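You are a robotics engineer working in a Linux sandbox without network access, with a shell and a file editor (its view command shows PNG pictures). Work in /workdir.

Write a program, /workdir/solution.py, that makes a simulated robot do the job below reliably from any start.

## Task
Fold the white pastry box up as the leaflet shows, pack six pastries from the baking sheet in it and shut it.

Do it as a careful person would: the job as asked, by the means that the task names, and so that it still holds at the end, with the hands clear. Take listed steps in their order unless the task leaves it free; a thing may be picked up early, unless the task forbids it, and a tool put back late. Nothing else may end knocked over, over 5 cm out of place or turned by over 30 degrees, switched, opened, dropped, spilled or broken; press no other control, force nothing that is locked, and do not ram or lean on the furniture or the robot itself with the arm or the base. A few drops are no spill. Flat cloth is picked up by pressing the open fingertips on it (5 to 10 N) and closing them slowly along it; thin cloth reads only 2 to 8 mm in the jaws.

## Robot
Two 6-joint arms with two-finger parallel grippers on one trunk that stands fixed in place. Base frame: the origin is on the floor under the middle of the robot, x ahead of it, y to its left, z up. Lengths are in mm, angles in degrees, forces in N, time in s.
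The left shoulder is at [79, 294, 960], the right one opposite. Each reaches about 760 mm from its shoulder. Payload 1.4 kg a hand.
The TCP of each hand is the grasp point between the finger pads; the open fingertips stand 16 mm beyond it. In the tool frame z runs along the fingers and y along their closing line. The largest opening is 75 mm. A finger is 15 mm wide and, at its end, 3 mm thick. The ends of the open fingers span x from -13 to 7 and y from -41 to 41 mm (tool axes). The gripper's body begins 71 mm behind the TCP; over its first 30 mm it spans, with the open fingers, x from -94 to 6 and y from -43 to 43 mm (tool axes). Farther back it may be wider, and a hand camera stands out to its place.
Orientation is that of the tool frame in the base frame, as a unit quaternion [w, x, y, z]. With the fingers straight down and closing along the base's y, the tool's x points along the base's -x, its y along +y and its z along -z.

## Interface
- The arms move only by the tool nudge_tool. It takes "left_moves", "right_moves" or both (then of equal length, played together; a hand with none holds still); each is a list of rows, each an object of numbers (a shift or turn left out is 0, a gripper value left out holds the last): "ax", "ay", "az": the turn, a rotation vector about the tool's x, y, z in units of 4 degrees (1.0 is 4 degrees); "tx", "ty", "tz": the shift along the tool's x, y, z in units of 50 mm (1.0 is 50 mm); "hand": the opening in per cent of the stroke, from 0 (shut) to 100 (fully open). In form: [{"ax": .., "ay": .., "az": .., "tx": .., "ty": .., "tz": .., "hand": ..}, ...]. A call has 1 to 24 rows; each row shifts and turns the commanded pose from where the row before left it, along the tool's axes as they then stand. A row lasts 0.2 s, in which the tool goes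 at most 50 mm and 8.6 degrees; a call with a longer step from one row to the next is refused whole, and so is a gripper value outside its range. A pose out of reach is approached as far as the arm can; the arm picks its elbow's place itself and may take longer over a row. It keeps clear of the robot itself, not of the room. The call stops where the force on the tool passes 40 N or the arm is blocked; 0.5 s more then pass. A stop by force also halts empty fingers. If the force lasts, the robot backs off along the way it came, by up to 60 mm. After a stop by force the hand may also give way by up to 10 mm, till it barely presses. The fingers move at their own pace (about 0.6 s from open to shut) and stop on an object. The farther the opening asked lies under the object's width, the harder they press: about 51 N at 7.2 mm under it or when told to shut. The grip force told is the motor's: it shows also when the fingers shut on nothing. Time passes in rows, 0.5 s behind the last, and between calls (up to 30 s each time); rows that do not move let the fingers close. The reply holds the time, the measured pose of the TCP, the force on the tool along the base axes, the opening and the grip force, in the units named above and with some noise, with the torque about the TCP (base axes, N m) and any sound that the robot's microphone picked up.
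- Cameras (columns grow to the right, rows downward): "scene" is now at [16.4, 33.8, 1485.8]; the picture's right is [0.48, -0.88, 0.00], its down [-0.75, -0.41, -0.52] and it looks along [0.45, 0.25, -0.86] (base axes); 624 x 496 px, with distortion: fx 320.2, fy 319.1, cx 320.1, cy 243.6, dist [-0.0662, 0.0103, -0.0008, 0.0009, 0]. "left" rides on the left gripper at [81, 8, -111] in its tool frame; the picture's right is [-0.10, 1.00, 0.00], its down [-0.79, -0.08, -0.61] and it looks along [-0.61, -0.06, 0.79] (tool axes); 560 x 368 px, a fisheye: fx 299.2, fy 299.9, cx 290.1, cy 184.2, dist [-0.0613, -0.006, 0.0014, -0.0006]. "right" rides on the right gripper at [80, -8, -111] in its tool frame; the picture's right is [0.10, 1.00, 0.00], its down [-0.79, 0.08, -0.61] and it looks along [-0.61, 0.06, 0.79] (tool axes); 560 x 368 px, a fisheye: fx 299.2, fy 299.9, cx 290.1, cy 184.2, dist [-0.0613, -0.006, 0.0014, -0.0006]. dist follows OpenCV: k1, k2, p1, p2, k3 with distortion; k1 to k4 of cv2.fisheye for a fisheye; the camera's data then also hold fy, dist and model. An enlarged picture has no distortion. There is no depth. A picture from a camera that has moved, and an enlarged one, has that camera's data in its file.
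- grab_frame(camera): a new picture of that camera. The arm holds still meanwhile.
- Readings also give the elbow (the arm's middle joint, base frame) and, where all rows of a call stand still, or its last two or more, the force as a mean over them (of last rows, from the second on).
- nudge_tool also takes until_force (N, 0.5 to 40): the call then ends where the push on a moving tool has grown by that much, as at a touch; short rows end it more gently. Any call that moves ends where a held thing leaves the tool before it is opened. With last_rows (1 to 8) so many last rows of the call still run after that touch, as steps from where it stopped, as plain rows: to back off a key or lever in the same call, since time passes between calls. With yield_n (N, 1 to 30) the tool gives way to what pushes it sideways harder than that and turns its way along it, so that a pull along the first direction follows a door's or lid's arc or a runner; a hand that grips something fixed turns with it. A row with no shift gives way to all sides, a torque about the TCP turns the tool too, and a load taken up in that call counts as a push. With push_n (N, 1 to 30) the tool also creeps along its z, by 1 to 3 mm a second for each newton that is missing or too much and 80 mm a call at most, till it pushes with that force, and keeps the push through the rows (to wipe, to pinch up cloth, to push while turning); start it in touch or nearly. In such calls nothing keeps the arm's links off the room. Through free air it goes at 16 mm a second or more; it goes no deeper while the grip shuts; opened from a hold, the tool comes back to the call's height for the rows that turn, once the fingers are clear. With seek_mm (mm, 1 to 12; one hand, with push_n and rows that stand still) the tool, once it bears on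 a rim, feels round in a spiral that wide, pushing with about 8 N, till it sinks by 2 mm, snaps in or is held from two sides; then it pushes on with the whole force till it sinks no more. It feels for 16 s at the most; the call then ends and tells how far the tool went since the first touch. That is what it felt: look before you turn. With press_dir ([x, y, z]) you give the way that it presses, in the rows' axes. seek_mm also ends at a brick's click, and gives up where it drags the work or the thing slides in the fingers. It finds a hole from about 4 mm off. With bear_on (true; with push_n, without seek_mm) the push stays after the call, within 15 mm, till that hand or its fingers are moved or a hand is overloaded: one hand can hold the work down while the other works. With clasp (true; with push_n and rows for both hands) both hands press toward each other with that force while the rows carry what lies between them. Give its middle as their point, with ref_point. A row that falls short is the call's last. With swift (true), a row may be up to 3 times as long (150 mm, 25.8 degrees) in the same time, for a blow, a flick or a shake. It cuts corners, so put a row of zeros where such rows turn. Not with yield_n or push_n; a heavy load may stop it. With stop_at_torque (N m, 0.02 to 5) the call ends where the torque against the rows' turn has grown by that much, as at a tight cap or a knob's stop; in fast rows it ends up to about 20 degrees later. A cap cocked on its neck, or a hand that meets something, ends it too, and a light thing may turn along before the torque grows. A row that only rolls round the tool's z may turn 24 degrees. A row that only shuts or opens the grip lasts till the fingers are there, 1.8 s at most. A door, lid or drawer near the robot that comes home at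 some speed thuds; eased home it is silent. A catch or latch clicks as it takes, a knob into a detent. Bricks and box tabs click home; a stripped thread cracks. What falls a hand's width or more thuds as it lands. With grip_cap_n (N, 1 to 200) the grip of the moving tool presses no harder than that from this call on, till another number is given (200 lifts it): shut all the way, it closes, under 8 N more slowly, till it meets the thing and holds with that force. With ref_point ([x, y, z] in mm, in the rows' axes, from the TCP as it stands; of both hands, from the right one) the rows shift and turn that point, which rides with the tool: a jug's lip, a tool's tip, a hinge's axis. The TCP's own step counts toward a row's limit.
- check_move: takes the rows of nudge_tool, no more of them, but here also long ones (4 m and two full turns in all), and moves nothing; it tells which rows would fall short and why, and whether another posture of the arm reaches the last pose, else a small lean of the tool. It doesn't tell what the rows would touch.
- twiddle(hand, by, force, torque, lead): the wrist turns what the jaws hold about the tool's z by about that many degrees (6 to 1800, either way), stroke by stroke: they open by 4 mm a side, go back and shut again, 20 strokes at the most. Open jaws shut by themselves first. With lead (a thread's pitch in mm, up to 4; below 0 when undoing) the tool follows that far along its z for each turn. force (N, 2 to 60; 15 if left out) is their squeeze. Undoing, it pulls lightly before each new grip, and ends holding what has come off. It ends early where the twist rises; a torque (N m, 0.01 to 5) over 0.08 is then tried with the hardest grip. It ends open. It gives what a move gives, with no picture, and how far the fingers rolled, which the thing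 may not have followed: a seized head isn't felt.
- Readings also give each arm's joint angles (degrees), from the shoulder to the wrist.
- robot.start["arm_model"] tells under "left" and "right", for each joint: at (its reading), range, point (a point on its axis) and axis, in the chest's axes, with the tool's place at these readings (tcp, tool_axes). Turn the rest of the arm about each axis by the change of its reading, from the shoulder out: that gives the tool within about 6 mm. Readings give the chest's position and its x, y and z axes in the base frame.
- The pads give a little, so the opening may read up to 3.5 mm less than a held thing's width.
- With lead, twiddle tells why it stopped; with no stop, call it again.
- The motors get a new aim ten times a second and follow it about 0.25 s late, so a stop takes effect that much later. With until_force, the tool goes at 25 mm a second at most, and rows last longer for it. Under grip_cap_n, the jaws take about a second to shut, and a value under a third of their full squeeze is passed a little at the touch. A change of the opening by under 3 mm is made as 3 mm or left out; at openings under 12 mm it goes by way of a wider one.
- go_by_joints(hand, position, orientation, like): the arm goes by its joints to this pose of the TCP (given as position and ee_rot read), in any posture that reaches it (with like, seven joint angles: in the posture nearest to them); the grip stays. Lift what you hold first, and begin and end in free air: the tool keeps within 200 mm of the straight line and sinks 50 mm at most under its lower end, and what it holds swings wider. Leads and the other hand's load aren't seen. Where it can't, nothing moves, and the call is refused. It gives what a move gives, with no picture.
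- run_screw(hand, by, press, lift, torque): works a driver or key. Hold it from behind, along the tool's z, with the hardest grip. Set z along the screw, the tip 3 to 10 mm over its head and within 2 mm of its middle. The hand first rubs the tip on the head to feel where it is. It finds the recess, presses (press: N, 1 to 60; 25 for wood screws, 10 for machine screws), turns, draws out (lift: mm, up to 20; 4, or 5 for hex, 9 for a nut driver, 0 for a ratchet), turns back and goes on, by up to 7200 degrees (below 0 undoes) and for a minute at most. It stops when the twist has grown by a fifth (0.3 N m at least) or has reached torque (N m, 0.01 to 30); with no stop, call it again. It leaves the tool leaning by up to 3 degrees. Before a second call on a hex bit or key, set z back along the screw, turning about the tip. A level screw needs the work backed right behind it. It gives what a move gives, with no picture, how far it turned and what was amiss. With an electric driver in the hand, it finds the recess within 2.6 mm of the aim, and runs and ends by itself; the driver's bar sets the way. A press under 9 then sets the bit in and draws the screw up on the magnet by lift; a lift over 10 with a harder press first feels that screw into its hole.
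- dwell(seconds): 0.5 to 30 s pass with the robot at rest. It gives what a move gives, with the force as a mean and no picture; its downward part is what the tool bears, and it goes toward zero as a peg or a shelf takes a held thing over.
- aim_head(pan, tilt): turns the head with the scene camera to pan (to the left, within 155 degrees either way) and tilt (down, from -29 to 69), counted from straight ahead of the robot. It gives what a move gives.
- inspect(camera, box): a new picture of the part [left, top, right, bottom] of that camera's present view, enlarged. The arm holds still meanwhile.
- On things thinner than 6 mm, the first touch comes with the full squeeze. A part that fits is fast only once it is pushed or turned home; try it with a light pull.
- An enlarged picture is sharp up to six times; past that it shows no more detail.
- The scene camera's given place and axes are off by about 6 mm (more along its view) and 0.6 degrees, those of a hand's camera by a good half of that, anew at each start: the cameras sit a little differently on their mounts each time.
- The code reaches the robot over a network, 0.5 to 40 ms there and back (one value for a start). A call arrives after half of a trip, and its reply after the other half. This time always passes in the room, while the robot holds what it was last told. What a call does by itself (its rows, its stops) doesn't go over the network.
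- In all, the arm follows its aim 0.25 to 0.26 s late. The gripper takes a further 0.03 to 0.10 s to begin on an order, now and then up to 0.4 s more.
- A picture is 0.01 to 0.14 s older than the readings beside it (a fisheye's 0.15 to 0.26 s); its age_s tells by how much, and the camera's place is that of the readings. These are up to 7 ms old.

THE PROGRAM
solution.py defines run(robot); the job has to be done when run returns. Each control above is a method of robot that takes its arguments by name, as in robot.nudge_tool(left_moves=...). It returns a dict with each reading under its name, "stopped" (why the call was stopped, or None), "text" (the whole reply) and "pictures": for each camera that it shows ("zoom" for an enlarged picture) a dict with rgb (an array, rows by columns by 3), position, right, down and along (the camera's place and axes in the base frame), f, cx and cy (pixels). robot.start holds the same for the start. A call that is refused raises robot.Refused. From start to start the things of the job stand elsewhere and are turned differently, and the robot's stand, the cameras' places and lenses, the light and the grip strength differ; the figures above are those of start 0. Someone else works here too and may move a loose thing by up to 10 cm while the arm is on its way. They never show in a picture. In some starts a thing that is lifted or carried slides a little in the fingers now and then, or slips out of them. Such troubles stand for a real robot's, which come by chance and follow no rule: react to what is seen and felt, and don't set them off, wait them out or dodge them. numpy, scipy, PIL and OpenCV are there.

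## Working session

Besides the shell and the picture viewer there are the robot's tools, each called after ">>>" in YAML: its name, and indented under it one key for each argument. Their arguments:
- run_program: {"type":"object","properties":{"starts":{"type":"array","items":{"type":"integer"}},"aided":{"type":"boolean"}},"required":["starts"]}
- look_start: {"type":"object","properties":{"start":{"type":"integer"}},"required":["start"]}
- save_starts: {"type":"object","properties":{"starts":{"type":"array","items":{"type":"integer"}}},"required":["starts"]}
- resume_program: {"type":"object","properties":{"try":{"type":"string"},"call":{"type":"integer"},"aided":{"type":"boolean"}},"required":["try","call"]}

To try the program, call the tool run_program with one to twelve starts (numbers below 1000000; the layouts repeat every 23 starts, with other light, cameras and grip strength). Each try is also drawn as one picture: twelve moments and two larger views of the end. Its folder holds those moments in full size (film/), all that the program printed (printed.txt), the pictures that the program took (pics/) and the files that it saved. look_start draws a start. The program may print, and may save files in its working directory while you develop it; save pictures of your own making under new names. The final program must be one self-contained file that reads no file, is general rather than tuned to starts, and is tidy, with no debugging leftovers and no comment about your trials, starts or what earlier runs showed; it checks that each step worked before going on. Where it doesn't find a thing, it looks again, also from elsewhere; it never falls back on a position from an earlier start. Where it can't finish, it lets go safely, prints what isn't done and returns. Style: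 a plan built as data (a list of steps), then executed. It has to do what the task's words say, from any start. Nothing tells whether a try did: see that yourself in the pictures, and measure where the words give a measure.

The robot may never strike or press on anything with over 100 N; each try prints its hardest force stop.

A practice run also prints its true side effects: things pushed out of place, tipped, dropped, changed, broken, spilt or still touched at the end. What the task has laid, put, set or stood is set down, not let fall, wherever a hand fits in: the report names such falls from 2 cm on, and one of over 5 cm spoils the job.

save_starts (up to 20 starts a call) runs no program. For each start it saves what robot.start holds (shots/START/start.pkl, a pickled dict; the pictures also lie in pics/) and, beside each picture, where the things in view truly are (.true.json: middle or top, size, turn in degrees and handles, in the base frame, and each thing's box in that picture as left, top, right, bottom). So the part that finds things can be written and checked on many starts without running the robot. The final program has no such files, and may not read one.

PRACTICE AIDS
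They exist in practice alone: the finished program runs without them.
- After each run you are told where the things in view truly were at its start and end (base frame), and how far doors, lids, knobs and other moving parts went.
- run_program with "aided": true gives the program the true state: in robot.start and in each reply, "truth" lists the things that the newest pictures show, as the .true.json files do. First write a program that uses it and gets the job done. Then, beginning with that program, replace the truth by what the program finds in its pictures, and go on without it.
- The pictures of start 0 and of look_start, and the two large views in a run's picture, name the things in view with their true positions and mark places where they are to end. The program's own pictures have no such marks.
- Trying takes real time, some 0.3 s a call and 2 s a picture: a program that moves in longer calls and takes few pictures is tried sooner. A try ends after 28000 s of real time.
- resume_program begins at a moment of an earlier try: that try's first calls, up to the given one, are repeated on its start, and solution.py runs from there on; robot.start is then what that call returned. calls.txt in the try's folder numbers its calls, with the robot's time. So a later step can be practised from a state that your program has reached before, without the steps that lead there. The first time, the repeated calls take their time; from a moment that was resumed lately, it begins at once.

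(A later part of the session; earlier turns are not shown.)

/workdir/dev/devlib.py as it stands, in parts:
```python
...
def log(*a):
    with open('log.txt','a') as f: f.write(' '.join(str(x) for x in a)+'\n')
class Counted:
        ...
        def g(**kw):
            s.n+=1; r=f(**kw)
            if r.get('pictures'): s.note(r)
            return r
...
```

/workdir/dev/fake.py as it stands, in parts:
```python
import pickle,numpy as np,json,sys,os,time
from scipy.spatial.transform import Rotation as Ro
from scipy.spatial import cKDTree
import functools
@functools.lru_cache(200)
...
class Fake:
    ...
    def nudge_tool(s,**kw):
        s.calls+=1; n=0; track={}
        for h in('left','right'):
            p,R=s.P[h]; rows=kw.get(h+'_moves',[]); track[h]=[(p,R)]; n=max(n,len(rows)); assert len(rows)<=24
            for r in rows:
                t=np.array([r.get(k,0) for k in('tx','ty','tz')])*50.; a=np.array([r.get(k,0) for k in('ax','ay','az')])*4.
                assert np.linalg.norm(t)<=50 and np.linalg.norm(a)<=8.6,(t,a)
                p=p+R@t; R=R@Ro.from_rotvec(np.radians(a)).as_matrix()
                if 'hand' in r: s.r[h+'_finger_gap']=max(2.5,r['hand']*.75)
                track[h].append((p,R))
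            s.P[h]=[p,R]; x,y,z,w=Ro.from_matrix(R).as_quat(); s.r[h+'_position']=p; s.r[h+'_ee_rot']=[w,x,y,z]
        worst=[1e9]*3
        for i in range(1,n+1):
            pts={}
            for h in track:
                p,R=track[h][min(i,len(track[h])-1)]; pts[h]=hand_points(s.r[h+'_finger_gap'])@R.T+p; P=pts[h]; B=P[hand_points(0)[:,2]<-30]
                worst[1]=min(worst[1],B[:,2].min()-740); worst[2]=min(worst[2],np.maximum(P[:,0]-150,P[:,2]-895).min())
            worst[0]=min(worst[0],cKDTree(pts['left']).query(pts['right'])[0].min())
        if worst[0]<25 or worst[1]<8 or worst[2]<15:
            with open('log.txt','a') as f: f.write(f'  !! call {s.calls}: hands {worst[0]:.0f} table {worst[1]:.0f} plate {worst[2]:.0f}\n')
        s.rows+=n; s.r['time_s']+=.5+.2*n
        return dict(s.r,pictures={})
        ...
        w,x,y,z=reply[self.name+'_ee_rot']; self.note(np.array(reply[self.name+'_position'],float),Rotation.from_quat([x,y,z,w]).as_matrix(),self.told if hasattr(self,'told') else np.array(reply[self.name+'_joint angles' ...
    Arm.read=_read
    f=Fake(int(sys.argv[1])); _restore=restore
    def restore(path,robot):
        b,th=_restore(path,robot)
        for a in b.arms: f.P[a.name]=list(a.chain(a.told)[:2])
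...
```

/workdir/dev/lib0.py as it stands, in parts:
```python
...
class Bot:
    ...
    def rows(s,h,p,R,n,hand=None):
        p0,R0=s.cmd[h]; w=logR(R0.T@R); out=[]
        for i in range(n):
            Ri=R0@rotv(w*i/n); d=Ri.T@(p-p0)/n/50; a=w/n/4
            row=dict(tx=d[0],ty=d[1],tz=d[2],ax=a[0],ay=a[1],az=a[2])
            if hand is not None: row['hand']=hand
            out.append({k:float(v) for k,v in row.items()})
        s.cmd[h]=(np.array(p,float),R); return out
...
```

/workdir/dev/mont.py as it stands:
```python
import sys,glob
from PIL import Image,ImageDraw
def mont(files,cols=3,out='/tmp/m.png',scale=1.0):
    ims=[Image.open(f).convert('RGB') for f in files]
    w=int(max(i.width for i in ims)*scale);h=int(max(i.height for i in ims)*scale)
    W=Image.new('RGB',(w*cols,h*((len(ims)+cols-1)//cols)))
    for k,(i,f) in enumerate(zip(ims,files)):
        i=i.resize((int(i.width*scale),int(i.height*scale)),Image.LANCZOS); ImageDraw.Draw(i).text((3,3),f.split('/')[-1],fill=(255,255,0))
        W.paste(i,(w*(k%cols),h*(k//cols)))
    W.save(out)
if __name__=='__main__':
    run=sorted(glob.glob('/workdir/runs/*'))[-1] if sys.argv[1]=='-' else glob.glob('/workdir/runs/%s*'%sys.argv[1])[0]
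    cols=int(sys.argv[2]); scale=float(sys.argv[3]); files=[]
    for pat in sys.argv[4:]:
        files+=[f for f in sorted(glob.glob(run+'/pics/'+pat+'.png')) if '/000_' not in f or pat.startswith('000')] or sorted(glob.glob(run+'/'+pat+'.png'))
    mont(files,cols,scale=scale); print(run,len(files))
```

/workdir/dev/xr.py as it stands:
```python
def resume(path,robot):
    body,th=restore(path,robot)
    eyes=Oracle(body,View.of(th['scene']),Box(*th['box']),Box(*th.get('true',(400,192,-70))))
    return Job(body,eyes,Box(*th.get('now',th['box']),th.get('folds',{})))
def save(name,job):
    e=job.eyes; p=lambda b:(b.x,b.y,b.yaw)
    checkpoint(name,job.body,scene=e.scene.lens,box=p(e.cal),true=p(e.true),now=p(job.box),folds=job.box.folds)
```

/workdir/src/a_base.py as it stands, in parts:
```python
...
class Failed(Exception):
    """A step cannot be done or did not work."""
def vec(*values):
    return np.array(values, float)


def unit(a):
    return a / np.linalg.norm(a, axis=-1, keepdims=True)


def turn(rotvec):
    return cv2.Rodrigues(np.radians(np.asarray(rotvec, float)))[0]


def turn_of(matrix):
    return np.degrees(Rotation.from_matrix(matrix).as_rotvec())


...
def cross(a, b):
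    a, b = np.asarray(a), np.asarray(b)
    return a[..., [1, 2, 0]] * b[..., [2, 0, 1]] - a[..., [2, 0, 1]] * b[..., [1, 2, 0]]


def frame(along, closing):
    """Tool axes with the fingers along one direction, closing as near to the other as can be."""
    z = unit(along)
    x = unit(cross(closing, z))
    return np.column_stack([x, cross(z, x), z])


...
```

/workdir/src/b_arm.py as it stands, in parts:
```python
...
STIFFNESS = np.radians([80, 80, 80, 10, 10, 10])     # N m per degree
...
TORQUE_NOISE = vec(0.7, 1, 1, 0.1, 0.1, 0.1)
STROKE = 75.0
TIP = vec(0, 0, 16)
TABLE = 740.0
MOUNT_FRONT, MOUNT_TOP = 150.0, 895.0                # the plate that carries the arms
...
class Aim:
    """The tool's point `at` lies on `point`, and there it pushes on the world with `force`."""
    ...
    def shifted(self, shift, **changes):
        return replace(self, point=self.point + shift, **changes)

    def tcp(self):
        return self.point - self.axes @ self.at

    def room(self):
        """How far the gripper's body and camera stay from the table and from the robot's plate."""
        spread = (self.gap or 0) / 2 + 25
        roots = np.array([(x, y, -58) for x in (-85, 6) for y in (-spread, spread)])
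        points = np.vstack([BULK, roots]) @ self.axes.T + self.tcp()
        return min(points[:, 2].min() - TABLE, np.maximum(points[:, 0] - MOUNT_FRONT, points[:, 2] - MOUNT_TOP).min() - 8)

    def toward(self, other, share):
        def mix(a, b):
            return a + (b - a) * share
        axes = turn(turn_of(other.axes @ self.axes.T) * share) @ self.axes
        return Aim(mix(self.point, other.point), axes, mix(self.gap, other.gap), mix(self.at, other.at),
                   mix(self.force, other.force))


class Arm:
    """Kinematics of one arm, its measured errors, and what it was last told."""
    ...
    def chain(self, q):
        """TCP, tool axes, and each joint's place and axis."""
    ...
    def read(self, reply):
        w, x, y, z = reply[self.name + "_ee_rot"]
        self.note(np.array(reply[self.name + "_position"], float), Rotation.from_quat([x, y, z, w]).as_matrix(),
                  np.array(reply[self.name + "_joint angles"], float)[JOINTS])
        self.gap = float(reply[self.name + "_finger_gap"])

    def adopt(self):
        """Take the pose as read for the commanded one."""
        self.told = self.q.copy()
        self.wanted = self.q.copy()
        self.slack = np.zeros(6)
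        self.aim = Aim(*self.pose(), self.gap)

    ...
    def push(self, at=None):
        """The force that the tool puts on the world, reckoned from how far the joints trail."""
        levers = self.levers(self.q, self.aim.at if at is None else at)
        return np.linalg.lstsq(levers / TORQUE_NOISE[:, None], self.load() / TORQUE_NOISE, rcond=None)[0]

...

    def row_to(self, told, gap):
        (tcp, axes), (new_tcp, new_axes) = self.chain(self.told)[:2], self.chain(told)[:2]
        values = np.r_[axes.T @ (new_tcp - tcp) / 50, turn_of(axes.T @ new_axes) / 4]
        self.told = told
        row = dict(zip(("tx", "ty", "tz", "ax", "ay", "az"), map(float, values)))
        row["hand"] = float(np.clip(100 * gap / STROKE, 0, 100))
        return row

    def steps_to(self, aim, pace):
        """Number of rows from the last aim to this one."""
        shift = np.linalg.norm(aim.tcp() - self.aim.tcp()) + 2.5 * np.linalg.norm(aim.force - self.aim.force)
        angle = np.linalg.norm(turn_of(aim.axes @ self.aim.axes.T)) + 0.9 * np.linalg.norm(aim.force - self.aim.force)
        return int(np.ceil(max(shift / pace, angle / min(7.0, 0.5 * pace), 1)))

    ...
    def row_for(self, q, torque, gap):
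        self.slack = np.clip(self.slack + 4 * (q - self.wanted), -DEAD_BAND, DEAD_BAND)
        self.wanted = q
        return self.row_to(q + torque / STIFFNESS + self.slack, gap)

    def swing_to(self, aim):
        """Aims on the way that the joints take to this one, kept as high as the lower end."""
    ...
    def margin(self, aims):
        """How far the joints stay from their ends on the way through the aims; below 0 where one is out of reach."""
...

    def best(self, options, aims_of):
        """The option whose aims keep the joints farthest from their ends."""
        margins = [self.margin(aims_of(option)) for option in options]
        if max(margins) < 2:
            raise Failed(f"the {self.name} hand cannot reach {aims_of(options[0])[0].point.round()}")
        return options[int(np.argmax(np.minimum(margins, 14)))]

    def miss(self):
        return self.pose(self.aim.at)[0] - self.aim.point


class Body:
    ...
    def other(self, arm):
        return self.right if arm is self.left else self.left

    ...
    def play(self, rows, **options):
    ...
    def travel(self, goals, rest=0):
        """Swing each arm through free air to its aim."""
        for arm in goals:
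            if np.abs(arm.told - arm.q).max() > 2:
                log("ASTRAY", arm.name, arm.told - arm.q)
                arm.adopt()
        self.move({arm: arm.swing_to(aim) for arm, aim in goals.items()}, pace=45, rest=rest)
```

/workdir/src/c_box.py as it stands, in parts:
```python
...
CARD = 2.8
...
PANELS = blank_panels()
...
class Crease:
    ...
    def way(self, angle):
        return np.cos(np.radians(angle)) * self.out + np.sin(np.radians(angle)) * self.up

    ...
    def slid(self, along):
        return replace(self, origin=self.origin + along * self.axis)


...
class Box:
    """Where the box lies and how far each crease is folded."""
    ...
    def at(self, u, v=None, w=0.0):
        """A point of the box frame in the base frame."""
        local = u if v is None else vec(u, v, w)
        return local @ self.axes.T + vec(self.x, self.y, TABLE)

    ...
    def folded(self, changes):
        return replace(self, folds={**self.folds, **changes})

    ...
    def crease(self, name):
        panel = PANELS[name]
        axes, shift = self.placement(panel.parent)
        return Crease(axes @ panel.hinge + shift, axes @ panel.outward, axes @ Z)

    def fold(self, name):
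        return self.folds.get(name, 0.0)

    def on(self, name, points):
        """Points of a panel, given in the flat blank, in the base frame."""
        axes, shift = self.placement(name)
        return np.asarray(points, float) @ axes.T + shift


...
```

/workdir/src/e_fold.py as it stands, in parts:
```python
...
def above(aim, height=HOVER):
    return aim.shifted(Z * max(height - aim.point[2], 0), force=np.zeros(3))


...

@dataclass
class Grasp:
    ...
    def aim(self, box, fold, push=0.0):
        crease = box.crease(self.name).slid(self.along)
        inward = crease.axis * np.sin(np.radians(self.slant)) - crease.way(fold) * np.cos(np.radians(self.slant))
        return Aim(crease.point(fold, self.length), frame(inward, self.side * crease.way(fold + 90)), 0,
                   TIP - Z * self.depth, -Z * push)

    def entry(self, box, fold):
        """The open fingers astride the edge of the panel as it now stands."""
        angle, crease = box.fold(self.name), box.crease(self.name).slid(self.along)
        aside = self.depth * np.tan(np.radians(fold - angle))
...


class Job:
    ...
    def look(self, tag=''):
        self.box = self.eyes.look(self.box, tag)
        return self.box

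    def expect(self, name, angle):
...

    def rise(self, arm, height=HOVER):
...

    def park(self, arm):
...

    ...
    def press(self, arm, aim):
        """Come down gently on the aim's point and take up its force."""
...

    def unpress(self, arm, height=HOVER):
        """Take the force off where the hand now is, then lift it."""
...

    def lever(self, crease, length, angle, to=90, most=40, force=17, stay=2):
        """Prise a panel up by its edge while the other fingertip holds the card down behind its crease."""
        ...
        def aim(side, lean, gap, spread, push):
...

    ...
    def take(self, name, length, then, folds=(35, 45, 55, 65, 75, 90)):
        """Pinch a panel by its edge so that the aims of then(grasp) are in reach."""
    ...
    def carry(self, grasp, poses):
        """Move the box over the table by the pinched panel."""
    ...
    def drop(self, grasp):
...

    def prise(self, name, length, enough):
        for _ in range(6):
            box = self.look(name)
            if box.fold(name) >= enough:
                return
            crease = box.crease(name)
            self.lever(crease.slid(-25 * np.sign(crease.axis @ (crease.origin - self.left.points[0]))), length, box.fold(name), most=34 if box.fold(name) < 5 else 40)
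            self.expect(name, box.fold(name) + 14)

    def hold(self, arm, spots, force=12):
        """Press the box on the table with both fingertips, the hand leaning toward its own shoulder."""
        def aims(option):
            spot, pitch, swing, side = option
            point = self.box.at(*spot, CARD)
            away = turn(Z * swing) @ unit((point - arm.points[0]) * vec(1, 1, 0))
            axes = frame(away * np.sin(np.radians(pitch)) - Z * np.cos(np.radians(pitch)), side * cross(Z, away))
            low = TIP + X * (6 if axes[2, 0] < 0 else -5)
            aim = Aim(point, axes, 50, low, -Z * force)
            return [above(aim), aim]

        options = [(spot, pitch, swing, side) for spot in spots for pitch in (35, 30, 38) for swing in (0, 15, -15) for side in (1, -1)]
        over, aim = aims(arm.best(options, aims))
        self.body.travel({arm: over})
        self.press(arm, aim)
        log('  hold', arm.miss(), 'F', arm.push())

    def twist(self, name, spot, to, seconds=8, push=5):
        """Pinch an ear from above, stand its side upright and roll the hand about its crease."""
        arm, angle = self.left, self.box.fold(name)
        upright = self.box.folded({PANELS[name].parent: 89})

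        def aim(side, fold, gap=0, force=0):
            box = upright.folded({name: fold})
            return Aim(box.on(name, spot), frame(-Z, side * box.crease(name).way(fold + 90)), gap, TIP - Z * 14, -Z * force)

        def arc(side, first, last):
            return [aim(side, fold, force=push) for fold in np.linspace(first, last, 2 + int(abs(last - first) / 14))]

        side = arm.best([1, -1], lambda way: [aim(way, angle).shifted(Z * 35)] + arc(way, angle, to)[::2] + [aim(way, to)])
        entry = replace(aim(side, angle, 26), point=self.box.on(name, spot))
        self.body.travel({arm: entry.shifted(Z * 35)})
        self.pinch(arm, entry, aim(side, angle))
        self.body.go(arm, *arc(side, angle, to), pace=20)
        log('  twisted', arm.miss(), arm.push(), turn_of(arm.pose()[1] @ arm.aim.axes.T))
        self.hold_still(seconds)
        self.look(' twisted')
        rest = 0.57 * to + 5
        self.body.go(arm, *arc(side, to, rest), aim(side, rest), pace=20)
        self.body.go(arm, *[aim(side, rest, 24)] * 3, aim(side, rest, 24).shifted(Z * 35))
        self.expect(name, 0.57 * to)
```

>>> resume_program:
  try: "034_start20"
  call: 113
  aided: true

```text
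start 20: the program crashed; ended at 240 s after 23 calls; force stops 0; side effects: none; picture: runs/035_start20/film.png
truly, at the start (base frame, mm): white pastry box middle [400.0, 192.0, 741.0], turned -70.0 degrees; pastry middle [473.0, -276.0, 753.0], turned -50.0 degrees; white pastry box inside top [402.0, 192.0, 743.0], turned -70.0 degrees; pastry middle [435.0, -173.0, 753.0], turned -81.0 degrees; pastry middle [539.0, -135.0, 753.0], turned -74.0 degrees; pastry middle [468.0, -102.0, 753.0], turned 19.0 degrees; pastry middle [402.0, -243.0, 753.0], turned 92.0 degrees; pastry middle [506.0, -205.0, 753.0], turned 41.0 degrees; white pastry box inner wall middle [261.0, 142.0, 741.0], turned to -0.0 degrees (shut 90.0, open 0.0); white pastry box wall top middle [284.0, 150.0, 741.0], turned to -0.0 degrees (shut 90.0, open 0.0); white pastry box front wall middle [307.0, 159.0, 741.0], turned to -0.0 degrees (shut 90.0, open 0.0); white pastry box right front ear middle [347.0, 42.0, 741.0], turned to 0.0 degrees (shut 90.0, open 0.0); white pastry box right side middle [441.0, 76.0, 741.0], turned to 0.0 degrees (shut 90.0, open 0.0); white pastry box left front ear middle [264.0, 274.0, 741.0], turned to -0.0 degrees (shut 90.0, open 0.0); white pastry box left side middle [359.0, 308.0, 741.0], turned to 0.0 degrees (shut 90.0, open 0.0); white pastry box back wall middle [493.0, 225.0, 741.0], turned to -0.0 degrees (shut 90.0, open 0.0)
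truly, at the end (base frame, mm): white pastry box middle [538.0, 208.0, 742.0], turned 75.0 degrees; pastry middle [473.0, -276.0, 753.0], turned -50.0 degrees; white pastry box inside top [537.0, 208.0, 743.0], turned 75.0 degrees; pastry middle [435.0, -173.0, 753.0], turned -81.0 degrees; pastry middle [539.0, -135.0, 753.0], turned -74.0 degrees; pastry middle [468.0, -102.0, 753.0], turned 19.0 degrees; pastry middle [402.0, -243.0, 753.0], turned 92.0 degrees; pastry middle [506.0, -205.0, 753.0], turned 41.0 degrees; white pastry box right back ear middle [470.0, 322.0, 764.0], turned to 27.9 degrees (shut 90.0, open 0.0); white pastry box right side middle [565.0, 309.0, 763.0], turned to 82.0 degrees (shut 90.0, open 0.0); white pastry box back wall middle [443.0, 233.0, 742.0], turned to -0.2 degrees (shut 90.0, open 0.0); white pastry box right lid wing middle [379.0, 367.0, 742.0], turned to 0.2 degrees (shut 90.0, open 0.0); white pastry box lid middle [353.0, 256.0, 741.0], turned to 0.1 degrees (shut 90.0, open 0.0); white pastry box right front ear middle [662.0, 284.0, 763.0], turned to -1.0 degrees (shut 90.0, open 0.0); white pastry box left back ear middle [417.0, 131.0, 763.0], turned to -1.1 degrees (shut 90.0, open 0.0); white pastry box lid flap middle [268.0, 279.0, 742.0], turned to 0.0 degrees (shut 90.0, open 0.0)
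truly, parts that move: white pastry box inner wall turns from 90 (shut) to 0 (open) degrees: -0 at the start, -0 to -0 on the way, 0 at the end; white pastry box wall top turns from 90 (shut) to 0 (open) degrees: -0 at the start, -0 to -0 on the way, 0 at the end; white pastry box front wall turns from 90 (shut) to 0 (open) degrees: -0 at the start, -0 to 0.2 on the way, -0 at the end; white pastry box right front ear turns from 90 (shut) to 0 (open) degrees: 0 at the start, -5.4 to 0.3 on the way, -1 at the end; white pastry box right side turns from 90 (shut) to 0 (open) degrees: 0 at the start, 0 to 138.2 on the way, 82 at the end; white pastry box left front ear turns from 90 (shut) to 0 (open) degrees: -0 at the start, -5.2 to -0 on the way, -1 at the end; white pastry box left side turns from 90 (shut) to 0 (open) degrees: 0 at the start, 0 to 138 on the way, 81.2 at the end; white pastry box back wall turns from 90 (shut) to 0 (open) degrees: -0 at the start, -0.6 to 0.3 on the way, -0.2 at the end
Traceback (most recent call last):
  File "solution.py", line 970, in run
    job.look(n); job.twist(n,(143 if 'right' in n else -143,98 if 'back' in n else -98,1.4),150 if 'back' in n else 145,8 if 'back' in n else 3)
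                 ~~~~~~~~~^^^^^^^^^^^^^^^^^^^^^^^^^^^^^^^^^^^^^^^^^^^^^^^^^^^^^^^^^^^^^^^^^^^^^^^^^^^^^^^^^^^^^^^^^^^^^^^^^^^^^^^^^^^^^^^^^^^^^^
  File "solution.py", line 876, in twist
    side = arm.best([1, -1], lambda way: [aim(way, angle).shifted(Z * 35)] + arc(way, angle, to)[::2] + [aim(way, to)])
  File "solution.py", line 288, in best
    raise Failed(f"the {self.name} hand cannot reach {aims_of(options[0])[0].point.round()}")
<run_path>.Failed: the left hand cannot reach [421. 126. 818.]
```

```bash
cd /workdir; cut -c1-200 $(ls -d runs/*|tail -1)/log.txt; ls $(ls -d runs/*|tail -1)/pics | grep zoom.png | wc -l
```

```text
  take (Grasp(name='right side', length=43.1, side=1, along=0, slant=0, depth=14.0), 89)
  pinch 2.5 [-2.2  0.3 -3.9] [-0.2  0.1  1.5]
[123 209s] right back ear: [396.  250.5  -3.2] tilt 0 rs=82 ls?=81
  pinch 2.5 [-1.9  1.7 -2.4] [-0.3 -0.6  0.9]
  twisted [-1.2  3.6 -4.8] [-0.3 -0.5 -3.4] [ 0.9  0.1 -0.6]
[131 235s]  twisted: [544.6 198.6  74.3] tilt 0 rs=90 ls?=81 rbe=72
[136 240s] left back ear: [543.1 198.7  74.2] tilt 0 rs=82 ls?=81 rbe=28
8
```

```bash
cd /workdir; cat > dev/x2.py <<'EOF'
def move(job,goal,n='right side'):
    a=job.box.fold(n); g=job.take(n,43.1,lambda g:[g.aim(goal,89)],folds=(89,)); job.carry(g,[goal]); job.drop(g)
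def run(robot):
    job=resume('/workdir/runs/034_start20/ck_A.pkl',robot); L=job.left
    job.box=job.box.folded({'right side':82,'right front ear':0})
    move(job,Box(395,250,-3)); job.look('moved')
    job.hold(job.right,[(-55,-135)],9)
    for n in('right back ear','right front ear','left back ear','left front ear'):
        if n=='left front ear': job.unpress(job.right,TABLE+70); job.hold(job.right,[(65,-140)],9)
        job.look(n); job.twist(n,(143 if 'right' in n else -143,98 if 'back' in n else -98,1.4),150 if 'back' in n else 145,8 if 'back' in n else 3,push=0)
    job.park(L); job.unpress(job.right); job.park(job.right); job.look('ears'); save('ears',job)
EOF
dev/mk xr.py x2.py; python3 dev/fake.py 20 2>&1 | tail -3; grep '!!' /tmp/dry/log.txt | cut -c1-150
```

```text
built
dry ok 49 calls 402 rows 105 s; cpu 1.2
  !! call 11: hands 102 table 0 plate 48
  !! call 12: hands 117 table 0 plate 48
  !! call 13: hands 183 table 0 plate 48
  !! call 14: hands 172 table 0 plate 48
  !! call 15: hands 172 table 0 plate 48
  !! call 16: hands 172 table 0 plate 48
  !! call 17: hands 136 table 0 plate 48
  !! call 18: hands 134 table 0 plate 48
  !! call 19: hands 187 table 0 plate 48
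  !! call 20: hands 77 table 0 plate 48
  !! call 21: hands 93 table 0 plate 48
  !! call 22: hands 93 table 0 plate 48
  !! call 23: hands 93 table 0 plate 48
  !! call 24: hands 35 table 0 plate 48
  !! call 25: hands 66 table 0 plate 48
  !! call 26: hands 66 table 0 plate 48
  !! call 27: hands 86 table 0 plate 48
  !! call 28: hands 111 table 0 plate 48
  !! call 29: hands 111 table 0 plate 48
  !! call 30: hands 113 table 0 plate 48
  !! call 31: hands 67 table 0 plate 48
  !! call 32: hands 67 table 0 plate 48
  !! call 33: hands 141 table 0 plate 48
  !! call 34: hands 152 table -11 plate 35
  !! call 38: hands 107 table -9 plate 63
  !! call 39: hands 15 table -9 plate 59
  !! call 40: hands 18 table -9 plate 75
  !! call 41: hands 21 table -9 plate 75
  !! call 42: hands 12 table -9 plate 85
  !! call 43: hands 2 table -9 plate 51
  !! call 44: hands 8 table -9 plate 52
  !! call 45: hands 7 table -9 plate 54
  !! call 46: hands 23 table -9 plate 68
  !! call 47: hands 366 table -17 plate 93
```

```bash
cd /workdir; python3 - <<'EOF'
s=open('src/b_arm.py').read()
a=s.index('BULK = '); b=s.index('@dataclass')
s=s[:a]+'''FINGER = np.array([(x, y, z) for z, wide, thick in ((16, 5, 2.5), (2, 16, 4), (-12, 28, 6), (-35, 56, 16), (-58, 85, 25))
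                   for x in np.linspace(-wide, 6, 2 + wide // 30) for y in (0, thick)], float)
BULK = np.array([(x, y, z) for x in (-94, -60, -27, 6) for y in (-45, -15, 15, 45) for z in (-68, -100, -135)]
                + [(x, y, z) for x in (70, 106) for y in (-25, 0, 25) for z in (-102, -138)] + [(20, 0, -150), (45, 0, -140)]
                + [(-44 + 45 * np.cos(a), 45 * np.sin(a), z) for a in np.arange(8) * np.pi / 4 for z in range(-165, -290, -30)])


'''+s[b:]
a=s.index('    def room('); b=s.index('    def toward(')
s=s[:a]+'''    def hull(self):
        """Points on the outside of the gripper, its camera and its wrist."""
        finger = FINGER + Y * (self.gap or 0) / 2
        return np.vstack([finger, finger * vec(1, -1, 1), BULK]) @ self.axes.T + self.tcp()

    def room(self):
        """How far the gripper, but for its fingers' ends, stays from the table and from the robot's plate."""
        points = self.hull()
        points = points[(points - self.tcp()) @ self.axes[:, 2] < -30]
        return min(points[:, 2].min() - TABLE, np.maximum(points[:, 0] - MOUNT_FRONT, points[:, 2] - MOUNT_TOP).min() - 8)

'''+s[b:]
a=s.index('    def best('); b=s.index('    def miss(')
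s=s[:a]+'''    def best(self, options, aims_of, others=()):
        """The first option whose aims leave ample room to the joints' ends and to the other hand's aims, else the roomiest."""
        tree = cKDTree(np.vstack([aim.hull() for aim in others])) if others else None
        chosen, most = None, 2.0
        for option in options:
            aims = aims_of(option)
            score = min(AMPLE, (min(tree.query(aim.hull())[0].min() for aim in aims) - 22) / 2) if others else AMPLE
            score = min(score, self.margin(aims)) if score > most else score
            if score > most:
                chosen, most = option, score
            if most >= AMPLE:
                break
        if chosen is None:
            raise Failed(f"the {self.name} hand cannot reach {aims_of(options[0])[0].point.round()}")
        return chosen

'''+s[b:]
s=s.replace("STROKE = 75.0\n","AMPLE = 12.0                                         # a margin to the joints' ends past which more is no better\nSTROKE = 75.0\n")
open('src/b_arm.py','w').write(s)
s=open('src/a_base.py').read()
s=s.replace("from scipy.spatial.transform","from scipy.spatial import cKDTree\nfrom scipy.spatial.transform")
open('src/a_base.py','w').write(s)
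s=open('src/e_fold.py').read()
a=s.index('    def hold('); b=s.index('    def twist(')
s=s[:a]+'''    def hold(self, arm, spots, others, force=9):
        """Press the box on the table with the shut fingers, clear of the other hand's aims."""
        def aims(option):
            spot, lean, swing, roll = option
            point = self.box.at(*spot, CARD)
            away = turn(Z * swing) @ unit((point - arm.points[0]) * vec(1, 1, 0))
            axes = frame(away * np.sin(np.radians(lean)) - Z * np.cos(np.radians(lean)), cross(Z, away)) @ turn(Z * roll)
            corners = TIP + np.array([(x, y, 0) for x in (-5, 6) for y in (-2.5, 2.5)])
            aim = Aim(point, axes, 0, corners[np.argmin(corners @ axes[2])], -Z * force)
            return [above(aim, TABLE + 70), aim]

        if arm.aim.force.any():
            if cKDTree(np.vstack([aim.hull() for aim in others])).query(arm.aim.hull())[0].min() > 35:
                return
            self.unpress(arm, TABLE + 70)
        options = [(spot, lean, swing, roll) for lean in (30, 40, 50) for swing in (0, 25, -25) for roll in (0, 180, 90, -90)
                   for spot in spots]
        option = arm.best(options, aims, others + [self.body.other(arm).aim])
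        over, aim = aims(option)
        self.body.travel({arm: over})
        self.press(arm, aim)
        log('  hold', option, arm.miss(), 'F', arm.push())

'''+s[b:]
s=s.replace('''        self.body.travel({arm: entry.shifted(Z * 35)})
''','''        path = arm.swing_to(entry.shifted(Z * 35)) + arc(side, angle, to)
        self.hold(self.right, [(u, v) for v in (-140, -155) for u in (0, -45, 45, -80, 80)], path)
        self.body.travel({arm: entry.shifted(Z * 35)})
''').replace("seconds=8, push=5","seconds=8, push=0")
open('src/e_fold.py','w').write(s)
EOF
cat > dev/x2.py <<'EOF'
def move(job,goal,n='right side'):
    a=job.box.fold(n); g=job.take(n,43.1,lambda g:[g.aim(goal,89)],folds=(89,)); job.carry(g,[goal]); job.drop(g)
def run(robot):
    job=resume('/workdir/runs/034_start20/ck_A.pkl',robot); L=job.left
    job.box=job.box.folded({'right side':82,'right front ear':0})
    move(job,Box(395,250,-3)); job.look('moved')
    for n in('right back ear','right front ear','left back ear','left front ear'):
        job.look(n); job.twist(n,(143 if 'right' in n else -143,98 if 'back' in n else -98,1.4),150 if 'back' in n else 145,8 if 'back' in n else 3,push=0)
    job.park(L); job.unpress(job.right); job.park(job.right); job.look('ears'); save('ears',job)
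EOF
python3 - <<'EOF'
s=open('/workdir/dev/fake.py').read()
s=s.replace("for h in track:\n                p,R=track[h][min(i,len(track[h])-1)];","for h in track:\n                p,R=track[h][min(i,len(track[h])-1)];")
s=s.replace("    Arm.read=_read\n","    Arm.read=_read\n    _rf=Arm.row_for\n    Arm.row_for=lambda self,q,torque,gap:_rf(self,q,torque*0,gap)\n")
open('/workdir/dev/fake.py','w').write(s)
EOF
dev/mk xr.py x2.py; python3 dev/fake.py 20 2>&1 | tail -3; grep -E '!!|hold' /tmp/dry/log.txt | cut -c1-150
```

```text
built
dry ok 54 calls 429 rows 113 s; cpu 1.2
  hold ((-80, -140), 30, 0, 0) [ -6.8  -9.  -10.2] F [-0.2 -0.2  1.7]
  !! call 24: hands 208 table 33 plate 14
  hold ((-80, -140), 30, 0, -90) [ -7.8  -8.8 -11.4] F [-0.1 -0.4  1.4]
  !! call 25: hands 81 table 33 plate 14
  !! call 26: hands 79 table 33 plate 14
  !! call 27: hands 79 table 33 plate 14
  !! call 28: hands 79 table 33 plate 14
  !! call 29: hands 47 table 33 plate 14
  !! call 30: hands 84 table 33 plate 14
  !! call 31: hands 84 table 33 plate 14
  !! call 32: hands 103 table 33 plate 14
  !! call 33: hands 106 table 33 plate 14
  !! call 34: hands 106 table 33 plate 14
  !! call 35: hands 111 table 33 plate 14
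  !! call 36: hands 80 table 33 plate 14
  !! call 37: hands 80 table 33 plate 14
  !! call 38: hands 155 table 33 plate 14
  !! call 39: hands 165 table 33 plate 9
  !! call 40: hands 153 table 63 plate 10
  hold ((80, -155), 40, 25, 0) [ -6.8  -9.4 -13.1] F [-0.1 -0.2  1.2]
  !! call 48: hands 12 table 22 plate 51
  !! call 49: hands 14 table 22 plate 52
  !! call 50: hands 16 table 22 plate 54
  !! call 51: hands 23 table 22 plate 68
```

>>> resume_program:
  try: "034_start20"
  call: 113
  aided: true

```text
start 20: the program crashed; ended at 339 s after 73 calls; force stops 0; side effects: bake box inner is still touched; picture: runs/036_start20/film.png
truly, at the start (base frame, mm): white pastry box middle [400.0, 192.0, 741.0], turned -70.0 degrees; pastry middle [473.0, -276.0, 753.0], turned -50.0 degrees; white pastry box inside top [402.0, 192.0, 743.0], turned -70.0 degrees; pastry middle [435.0, -173.0, 753.0], turned -81.0 degrees; pastry middle [539.0, -135.0, 753.0], turned -74.0 degrees; pastry middle [468.0, -102.0, 753.0], turned 19.0 degrees; pastry middle [402.0, -243.0, 753.0], turned 92.0 degrees; pastry middle [506.0, -205.0, 753.0], turned 41.0 degrees; white pastry box inner wall middle [261.0, 142.0, 741.0], turned to -0.0 degrees (shut 90.0, open 0.0); white pastry box wall top middle [284.0, 150.0, 741.0], turned to -0.0 degrees (shut 90.0, open 0.0); white pastry box front wall middle [307.0, 159.0, 741.0], turned to -0.0 degrees (shut 90.0, open 0.0); white pastry box right front ear middle [347.0, 42.0, 741.0], turned to 0.0 degrees (shut 90.0, open 0.0); white pastry box right side middle [441.0, 76.0, 741.0], turned to 0.0 degrees (shut 90.0, open 0.0); white pastry box left front ear middle [264.0, 274.0, 741.0], turned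 to -0.0 degrees (shut 90.0, open 0.0); white pastry box left side middle [359.0, 308.0, 741.0], turned to 0.0 degrees (shut 90.0, open 0.0); white pastry box back wall middle [493.0, 225.0, 741.0], turned to -0.0 degrees (shut 90.0, open 0.0)
truly, at the end (base frame, mm): white pastry box middle [395.0, 258.0, 742.0], turned -3.0 degrees; white pastry box inside top [396.0, 259.0, 744.0], turned -3.0 degrees; pastry middle [435.0, -173.0, 753.0], turned -81.0 degrees; pastry middle [468.0, -102.0, 753.0], turned 19.0 degrees; white pastry box inner wall middle [388.0, 110.0, 741.0], turned to 0.5 degrees (shut 90.0, open 0.0); white pastry box right front ear middle [470.0, 174.0, 767.0], turned to 76.4 degrees (shut 90.0, open 0.0); white pastry box wall top middle [389.0, 135.0, 742.0], turned to 0.5 degrees (shut 90.0, open 0.0); white pastry box front wall middle [391.0, 159.0, 742.0], turned to -1.3 degrees (shut 90.0, open 0.0); white pastry box right side middle [500.0, 252.0, 763.0], turned to 82.1 degrees (shut 90.0, open 0.0); white pastry box left front ear middle [314.0, 185.0, 767.0], turned to 82.0 degrees (shut 90.0, open 0.0); white pastry box left lid wing middle [292.0, 457.0, 742.0], turned to 0.1 degrees (shut 90.0, open 0.0); white pastry box right back ear middle [480.0, 333.0, 766.0], turned to 75.3 degrees (shut 90.0, open 0.0); white pastry box left side middle [291.0, 263.0, 763.0], turned to 82.1 degrees (shut 90.0, open 0.0); white pastry box lid flap middle [410.0, 537.0, 742.0], turned to 0.0 degrees (shut 90.0, open 0.0); white pastry box lid middle [405.0, 449.0, 742.0], turned to 0.2 degrees (shut 90.0, open 0.0); white pastry box back wall middle [400.0, 356.0, 742.0], turned to 0.0 degrees (shut 90.0, open 0.0)
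truly, parts that move: white pastry box inner wall turns from 90 (shut) to 0 (open) degrees: -0 at the start, -0 to 1.3 on the way, 0.5 at the end; white pastry box wall top turns from 90 (shut) to 0 (open) degrees: -0 at the start, -0.3 to 0.9 on the way, 0.5 at the end; white pastry box front wall turns from 90 (shut) to 0 (open) degrees: -0 at the start, -2.3 to 0.2 on the way, -1.3 at the end; white pastry box right front ear turns from 90 (shut) to 0 (open) degrees: 0 at the start, -1.2 to 134.1 on the way, 76.4 at the end; white pastry box right side turns from 90 (shut) to 0 (open) degrees: 0 at the start, 0 to 90.1 on the way, 82.1 at the end; white pastry box left front ear turns from 90 (shut) to 0 (open) degrees: -0 at the start, -2.2 to 143.8 on the way, 82 at the end; white pastry box left side turns from 90 (shut) to 0 (open) degrees: 0 at the start, 0 to 90.9 on the way, 82.1 at the end; white pastry box back wall turns from 90 (shut) to 0 (open) degrees: -0 at the start, -0.7 to 0.4 on the way, 0 at the end
Traceback (most recent call last):
  File "solution.py", line 996, in run
    job.park(L); job.unpress(job.right); job.park(job.right); job.look('ears'); save('ears',job)
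                 ~~~~~~~~~~~^^^^^^^^^^^
  File "solution.py", line 768, in unpress
    self.body.go(arm, replace(here, force=np.zeros(3)).shifted(Z * 2), pace=15)
    ~~~~~~~~~~~~^^^^^^^^^^^^^^^^^^^^^^^^^^^^^^^^^^^^^^^^^^^^^^^^^^^^^^^^^^^^^^^
  File "solution.py", line 357, in go
    self.move({arm: list(aims)}, **options)
    ~~~~~~~~~^^^^^^^^^^^^^^^^^^^^^^^^^^^^^^
  File "solution.py", line 354, in move
    self.play({arm: part + [{"hand": part[-1]["hand"]}] * rest for arm, part in rows.items()}, **options)
    ~~~~~~~~~^^^^^^^^^^^^^^^^^^^^^^^^^^^^^^^^^^^^^^^^^^^^^^^^^^^^^^^^^^^^^^^^^^^^^^^^^^^^^^^^^^^^^^^^^^^^
  File "solution.py", line 332, in play
    self.take(self.robot.nudge_tool(**moves, **options))
              ~~~~~~~~~~~~~~~~~~~~~^^^^^^^^^^^^^^^^^^^^
  File "solution.py", line 930, in g
    s.n+=1; r=f(**kw)
              ~^^^^^^
Refused: row 1 steps farther than a row can; nothing moved
```

```bash
cd /workdir; cut -c1-200 $(ls -d runs/*|tail -1)/log.txt; cd dev; python3 mont.py - 6 0.36 '*_zoom'
```

```text
  take (Grasp(name='right side', length=43.1, side=1, along=0, slant=0, depth=14.0), 89)
  pinch 2.5 [-1.5  0.9 -3.2] [-0.3  0.1  1.3]
[123 209s] moved: [395.8 250.3  -3.2] tilt 0 rs=82 ls?=81
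[126 209s] right back ear: [395.8 250.3  -3.2] tilt 0 rs=82 ls?=81
  hold ((-80, -140), 30, 0, 0) [-2.5  1.4  6.3] F [  1.    1.6 -12.1]
  pinch 2.3 [-2.4  2.1 -2.4] [-0.5 -0.7  1.1]
  twisted [-17.8  21.9  -0.8] [ 2.3 -5.9 -2. ] [  4.6   3.1 -10.4]
[137 243s]  twisted: [386.8 256.7   1.2] tilt 0 rs=82 ls=81 rbe=128
[142 247s] right front ear: [393.1 252.4  -1.2] tilt 0 rs=81 ls=81 rbe=75
  hold ((-80, -140), 30, 0, -90) [-1.5  3.5  6.1] F [  1.6   1.5 -11.9]
  pinch 2.5 [-0.  -2.  -3.9] [-0.6  0.8  1.8]
  twisted [-0.1 -8.2 -3.7] [0.1 1.6 0.9] [-1.3 -0.5  3.9]
[154 274s]  twisted: [406.6 247.   -6.3] tilt 0 fw=-2 rfe=134 rs=90 ls=81 rbe=75
[158 278s] left back ear: [403.1 249.8  -4.8] tilt 0 fw=-2 rfe=76 rs=82 ls=81 rbe=75
  pinch 2.5 [-4.7 -0.7 -3.4] [0.4 0.3 2.3]
  twisted [-3.1  0.4 -2.2] [ 0.1 -0.5  1.6] [0.2 0.4 0.6]
[165 301s]  twisted: [402.  251.1  -4. ] tilt 0 fw=-2 rfe?=76 rs?=82 ls=90 lbe=150 rbe?=75
[170 306s] left front ear: [402.  251.1  -4. ] tilt 0 rfe?=76 rs?=82 ls=82 lbe=89 rbe?=75
  hold ((80, -155), 40, 25, 0) [-0.9  1.2  3.1] F [  0.8   0.8 -10.1]
  pinch 2.5 [ 0.1  1.3 -2.2] [-0.6 -0.6  1.7]
  twisted [-1.4 -1.1 -1.9] [0.1 0.5 1.9] [-0.1  0.1 -0.3]
[182 332s]  twisted: [400.5 250.9  -3.7] tilt 1 fw=-2 rfe=76 rs=82 lfe=144 ls=89 lbe=89 rbe?=75
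/workdir/runs/036_start20 19
```

View /tmp/m.png

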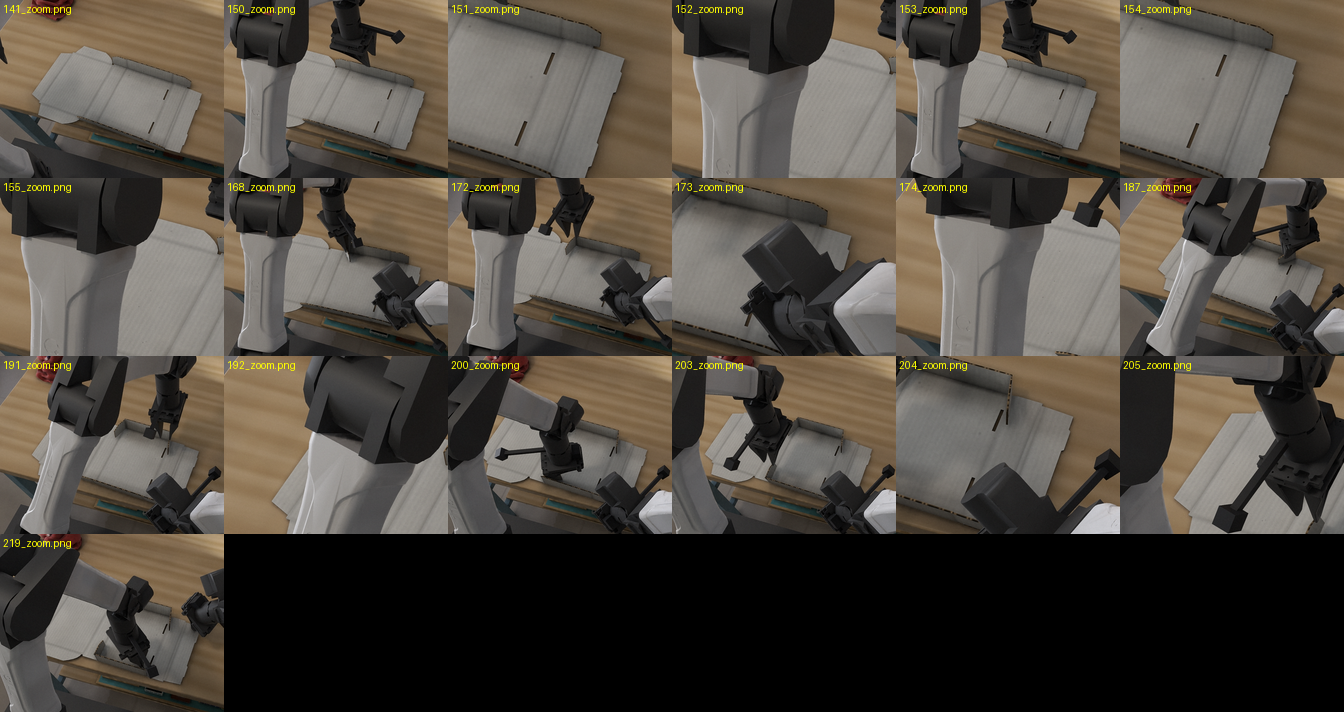

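```bash
cd /workdir; python3 - <<'EOF'
s=open('src/b_arm.py').read()
a=s.index('    def row_to('); b=s.index('    def steps_to(')
s=s[:a]+'''    def row(self, gap):
        """The next row toward the joint angles that are due."""
        tcp, axes = self.chain(self.told)[:2]
        for share in 0.8 ** np.arange(20):
            told = self.due if share == 1 else self.told + share * (self.due - self.told)
            new_tcp, new_axes = self.chain(told)[:2]
            shift, angle = axes.T @ (new_tcp - tcp), turn_of(axes.T @ new_axes)
            if np.linalg.norm(shift) < 49 and np.linalg.norm(angle) < 8.4:
                break
        self.told = told
        row = dict(zip(("tx", "ty", "tz", "ax", "ay", "az"), map(float, np.r_[shift / 50, angle / 4])))
        row["hand"] = float(np.clip(100 * gap / STROKE, 0, 100))
        return row

'''+s[b:]
s=s.replace("        return self.row_to(q + torque / STIFFNESS + self.slack, gap)","        self.due = q + torque / STIFFNESS + self.slack\n        return self.row(gap)")
s=s.replace("        self.told = self.q.copy()\n        self.wanted = self.q.copy()\n","        self.told = self.due = self.wanted = self.q.copy()\n")
s=s.replace('''        self.play({arm: part + [{"hand": part[-1]["hand"]}] * rest for''','''        while any(arm.told is not arm.due for arm in paths):
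            for arm in paths:
                rows[arm].append(arm.row(arm.aim.gap))
        self.play({arm: part + [{"hand": part[-1]["hand"]}] * rest for''')
open('src/b_arm.py','w').write(s)
s=open('src/e_fold.py').read()
s=s.replace("frame(-Z, side * box.crease(name).way(fold + 90)), gap, TIP - Z * 14, -Z * force)","frame(-Z, side * box.crease(name).way(fold + 90)), gap, TIP - vec(7, 0, 11), -Z * force)")
open('src/e_fold.py','w').write(s)
EOF
cat > dev/x2.py <<'EOF'
def move(job,goal,n='right side'):
    a=job.box.fold(n); g=job.take(n,43.1,lambda g:[g.aim(goal,89)],folds=(89,)); job.carry(g,[goal]); job.drop(g)
def run(robot):
    job=resume('/workdir/runs/034_start20/ck_A.pkl',robot); L=job.left
    job.box=job.box.folded({'right side':82,'right front ear':0})
    move(job,Box(395,250,-3)); job.look('moved')
    for n in('right back ear','right front ear','left back ear','left front ear'):
        job.look(' '+n); job.twist(n,(143 if 'right' in n else -143,104 if 'back' in n else -105,1.4),150 if 'back' in n else 147,8 if 'back' in n else 4,push=0)
    job.rise(L); job.unpress(job.right); job.park(job.right); job.look('ears')
    move(job,Box(395,380,0),'left side'); job.rise(L); job.look('F'); save('ears',job)
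    for i in range(2):
        b=job.look('lever'); 
        job.lever(b.crease('inner wall').slid(0),40.2,b.fold('inner wall')+b.fold('wall top'),most=34 if i==0 else 40); job.expect('inner wall',15*(i+1))
    job.look('levered'); save('levered',job)
EOF
dev/mk xr.py x2.py; python3 dev/fake.py 20 2>&1 | tail -3; grep -E '!!|hold' /tmp/dry/log.txt | cut -c1-150 | awk 'NR%3==0'
```

```text
built
dry ok 76 calls 540 rows 146 s; cpu 1.4
  !! call 24: hands 217 table 33 plate 13
  !! call 26: hands 80 table 33 plate 13
  !! call 29: hands 48 table 33 plate 13
  !! call 32: hands 108 table 33 plate 13
  !! call 35: hands 123 table 33 plate 13
  !! call 38: hands 168 table 33 plate 13
  hold ((80, -155), 40, 25, 0) [ -6.8  -9.4 -13.1] F [-0.1 -0.2  1.2]
  !! call 50: hands 16 table 22 plate 54
```

```bash
cd /workdir; python3 - <<'EOF'
s=open('src/e_fold.py').read()
a=s.index('    def prise('); b=s.index('    def hold(')
s=s[:a]+'''    def prise(self, name, hinge, edge, enough):
        """Lever a flat panel's edge up till it rests at that angle about the crease of the panel `hinge`."""
        for _ in range(6):
            box = self.look(name)
            crease = box.folded({PANELS[hinge].parent: 0}).crease(hinge)
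            reach = box.on(name, edge) - crease.origin
            length, angle = np.hypot(reach @ crease.out, reach[2]), np.degrees(np.arctan2(reach[2], reach @ crease.out))
            if angle >= enough:
                return
            crease = crease.slid(-25 * np.sign(crease.axis @ (crease.origin - self.left.points[0])))
            self.lever(crease, length, angle, most=34 if angle < 5 else 40)
            self.expect(name, box.fold(name) + 14)

'''+s[b:]
open('src/e_fold.py','w').write(s)
s=open('dev/x2.py').read()
a=s.index('    for i in range(2)')
s=s[:a]+"    job.prise('inner wall','wall top',(0,-166.8,1.4),17); save('levered',job)\n"
open('dev/x2.py','w').write(s)
EOF
dev/mk xr.py x2.py; python3 dev/fake.py 20 2>&1 | tail -3; tail -9 /tmp/dry/log.txt | cut -c1-150
```

```text
built
dry ok 76 calls 539 rows 146 s; cpu 1.3
  lever 0.19129486621352174 back 8.5 gap 46.59191834450636 exp [-2.9 55.6] [-0.4 -0.2 -1.5]
    gap 38.073041841703194 exp [31.4 53.1] [ 0.6  2.1 -3.4] [ 0.1  0.1 -0.3]
look   in
look inner wall
  lever 12.150978151990193 back 22.11122098758014 gap 58.99999999999997 exp [ 0. 68.] [-0.4 -0.2 -1.5]
    gap 46.008964927477145 exp [37.7 57.5] [ 1.   2.4 -3.7] [ 0.1  0.1 -0.3]
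look   in
look inner wall
CHECKPOINT levered call 194
```

>>> resume_program:
  try: "034_start20"
  call: 113
  aided: true

```text
start 20: the program ran to its end; ended at 446 s after 146 calls; force stops 0; side effects: none; picture: runs/037_start20/film.png
truly, at the start (base frame, mm): white pastry box middle [400.0, 192.0, 741.0], turned -70.0 degrees; pastry middle [473.0, -276.0, 753.0], turned -50.0 degrees; white pastry box inside top [402.0, 192.0, 743.0], turned -70.0 degrees; pastry middle [435.0, -173.0, 753.0], turned -81.0 degrees; pastry middle [539.0, -135.0, 753.0], turned -74.0 degrees; pastry middle [468.0, -102.0, 753.0], turned 19.0 degrees; pastry middle [402.0, -243.0, 753.0], turned 92.0 degrees; pastry middle [506.0, -205.0, 753.0], turned 41.0 degrees; white pastry box inner wall middle [261.0, 142.0, 741.0], turned to -0.0 degrees (shut 90.0, open 0.0); white pastry box wall top middle [284.0, 150.0, 741.0], turned to -0.0 degrees (shut 90.0, open 0.0); white pastry box front wall middle [307.0, 159.0, 741.0], turned to -0.0 degrees (shut 90.0, open 0.0); white pastry box right front ear middle [347.0, 42.0, 741.0], turned to 0.0 degrees (shut 90.0, open 0.0); white pastry box right side middle [441.0, 76.0, 741.0], turned to 0.0 degrees (shut 90.0, open 0.0); white pastry box left front ear middle [264.0, 274.0, 741.0], turned to -0.0 degrees (shut 90.0, open 0.0); white pastry box left side middle [359.0, 308.0, 741.0], turned to 0.0 degrees (shut 90.0, open 0.0); white pastry box back wall middle [493.0, 225.0, 741.0], turned to -0.0 degrees (shut 90.0, open 0.0)
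truly, at the end (base frame, mm): white pastry box middle [396.0, 382.0, 742.0], turned 0.0 degrees; pastry middle [473.0, -276.0, 753.0], turned -50.0 degrees; white pastry box inside top [396.0, 384.0, 743.0], turned 0.0 degrees; pastry middle [435.0, -173.0, 753.0], turned -81.0 degrees; pastry middle [539.0, -135.0, 753.0], turned -74.0 degrees; pastry middle [468.0, -102.0, 753.0], turned 19.0 degrees; pastry middle [402.0, -243.0, 753.0], turned 92.0 degrees; pastry middle [506.0, -205.0, 753.0], turned 41.0 degrees; white pastry box wall top middle [395.0, 259.0, 742.0], turned to 5.3 degrees (shut 90.0, open 0.0); white pastry box left front ear middle [318.0, 306.0, 767.0], turned to 83.8 degrees (shut 90.0, open 0.0); white pastry box inner wall middle [395.0, 235.0, 744.0], turned to -0.8 degrees (shut 90.0, open 0.0); white pastry box front wall middle [395.0, 284.0, 742.0], turned to 0.0 degrees (shut 90.0, open 0.0); white pastry box right front ear middle [473.0, 306.0, 767.0], turned to 83.8 degrees (shut 90.0, open 0.0); white pastry box left side middle [291.0, 382.0, 763.0], turned to 82.0 degrees (shut 90.0, open 0.0); white pastry box right side middle [500.0, 382.0, 763.0], turned to 82.0 degrees (shut 90.0, open 0.0); white pastry box left back ear middle [315.0, 456.0, 766.0], turned to 88.3 degrees (shut 90.0, open 0.0)
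truly, parts that move: white pastry box inner wall turns from 90 (shut) to 0 (open) degrees: -0 at the start, -0.8 to 1.5 on the way, -0.8 at the end; white pastry box wall top turns from 90 (shut) to 0 (open) degrees: -0 at the start, -0.1 to 7.6 on the way, 5.3 at the end; white pastry box front wall turns from 90 (shut) to 0 (open) degrees: -0 at the start, -2 to 0.2 on the way, 0 at the end; white pastry box right front ear turns from 90 (shut) to 0 (open) degrees: 0 at the start, -1 to 145.7 on the way, 83.8 at the end; white pastry box right side turns from 90 (shut) to 0 (open) degrees: 0 at the start, 0 to 90.4 on the way, 82 at the end; white pastry box left front ear turns from 90 (shut) to 0 (open) degrees: -0 at the start, -2.3 to 145.8 on the way, 83.8 at the end; white pastry box left side turns from 90 (shut) to 0 (open) degrees: 0 at the start, 0 to 90.6 on the way, 82 at the end; white pastry box back wall turns from 90 (shut) to 0 (open) degrees: -0 at the start, -0.7 to 0.5 on the way, 0.2 at the end
```

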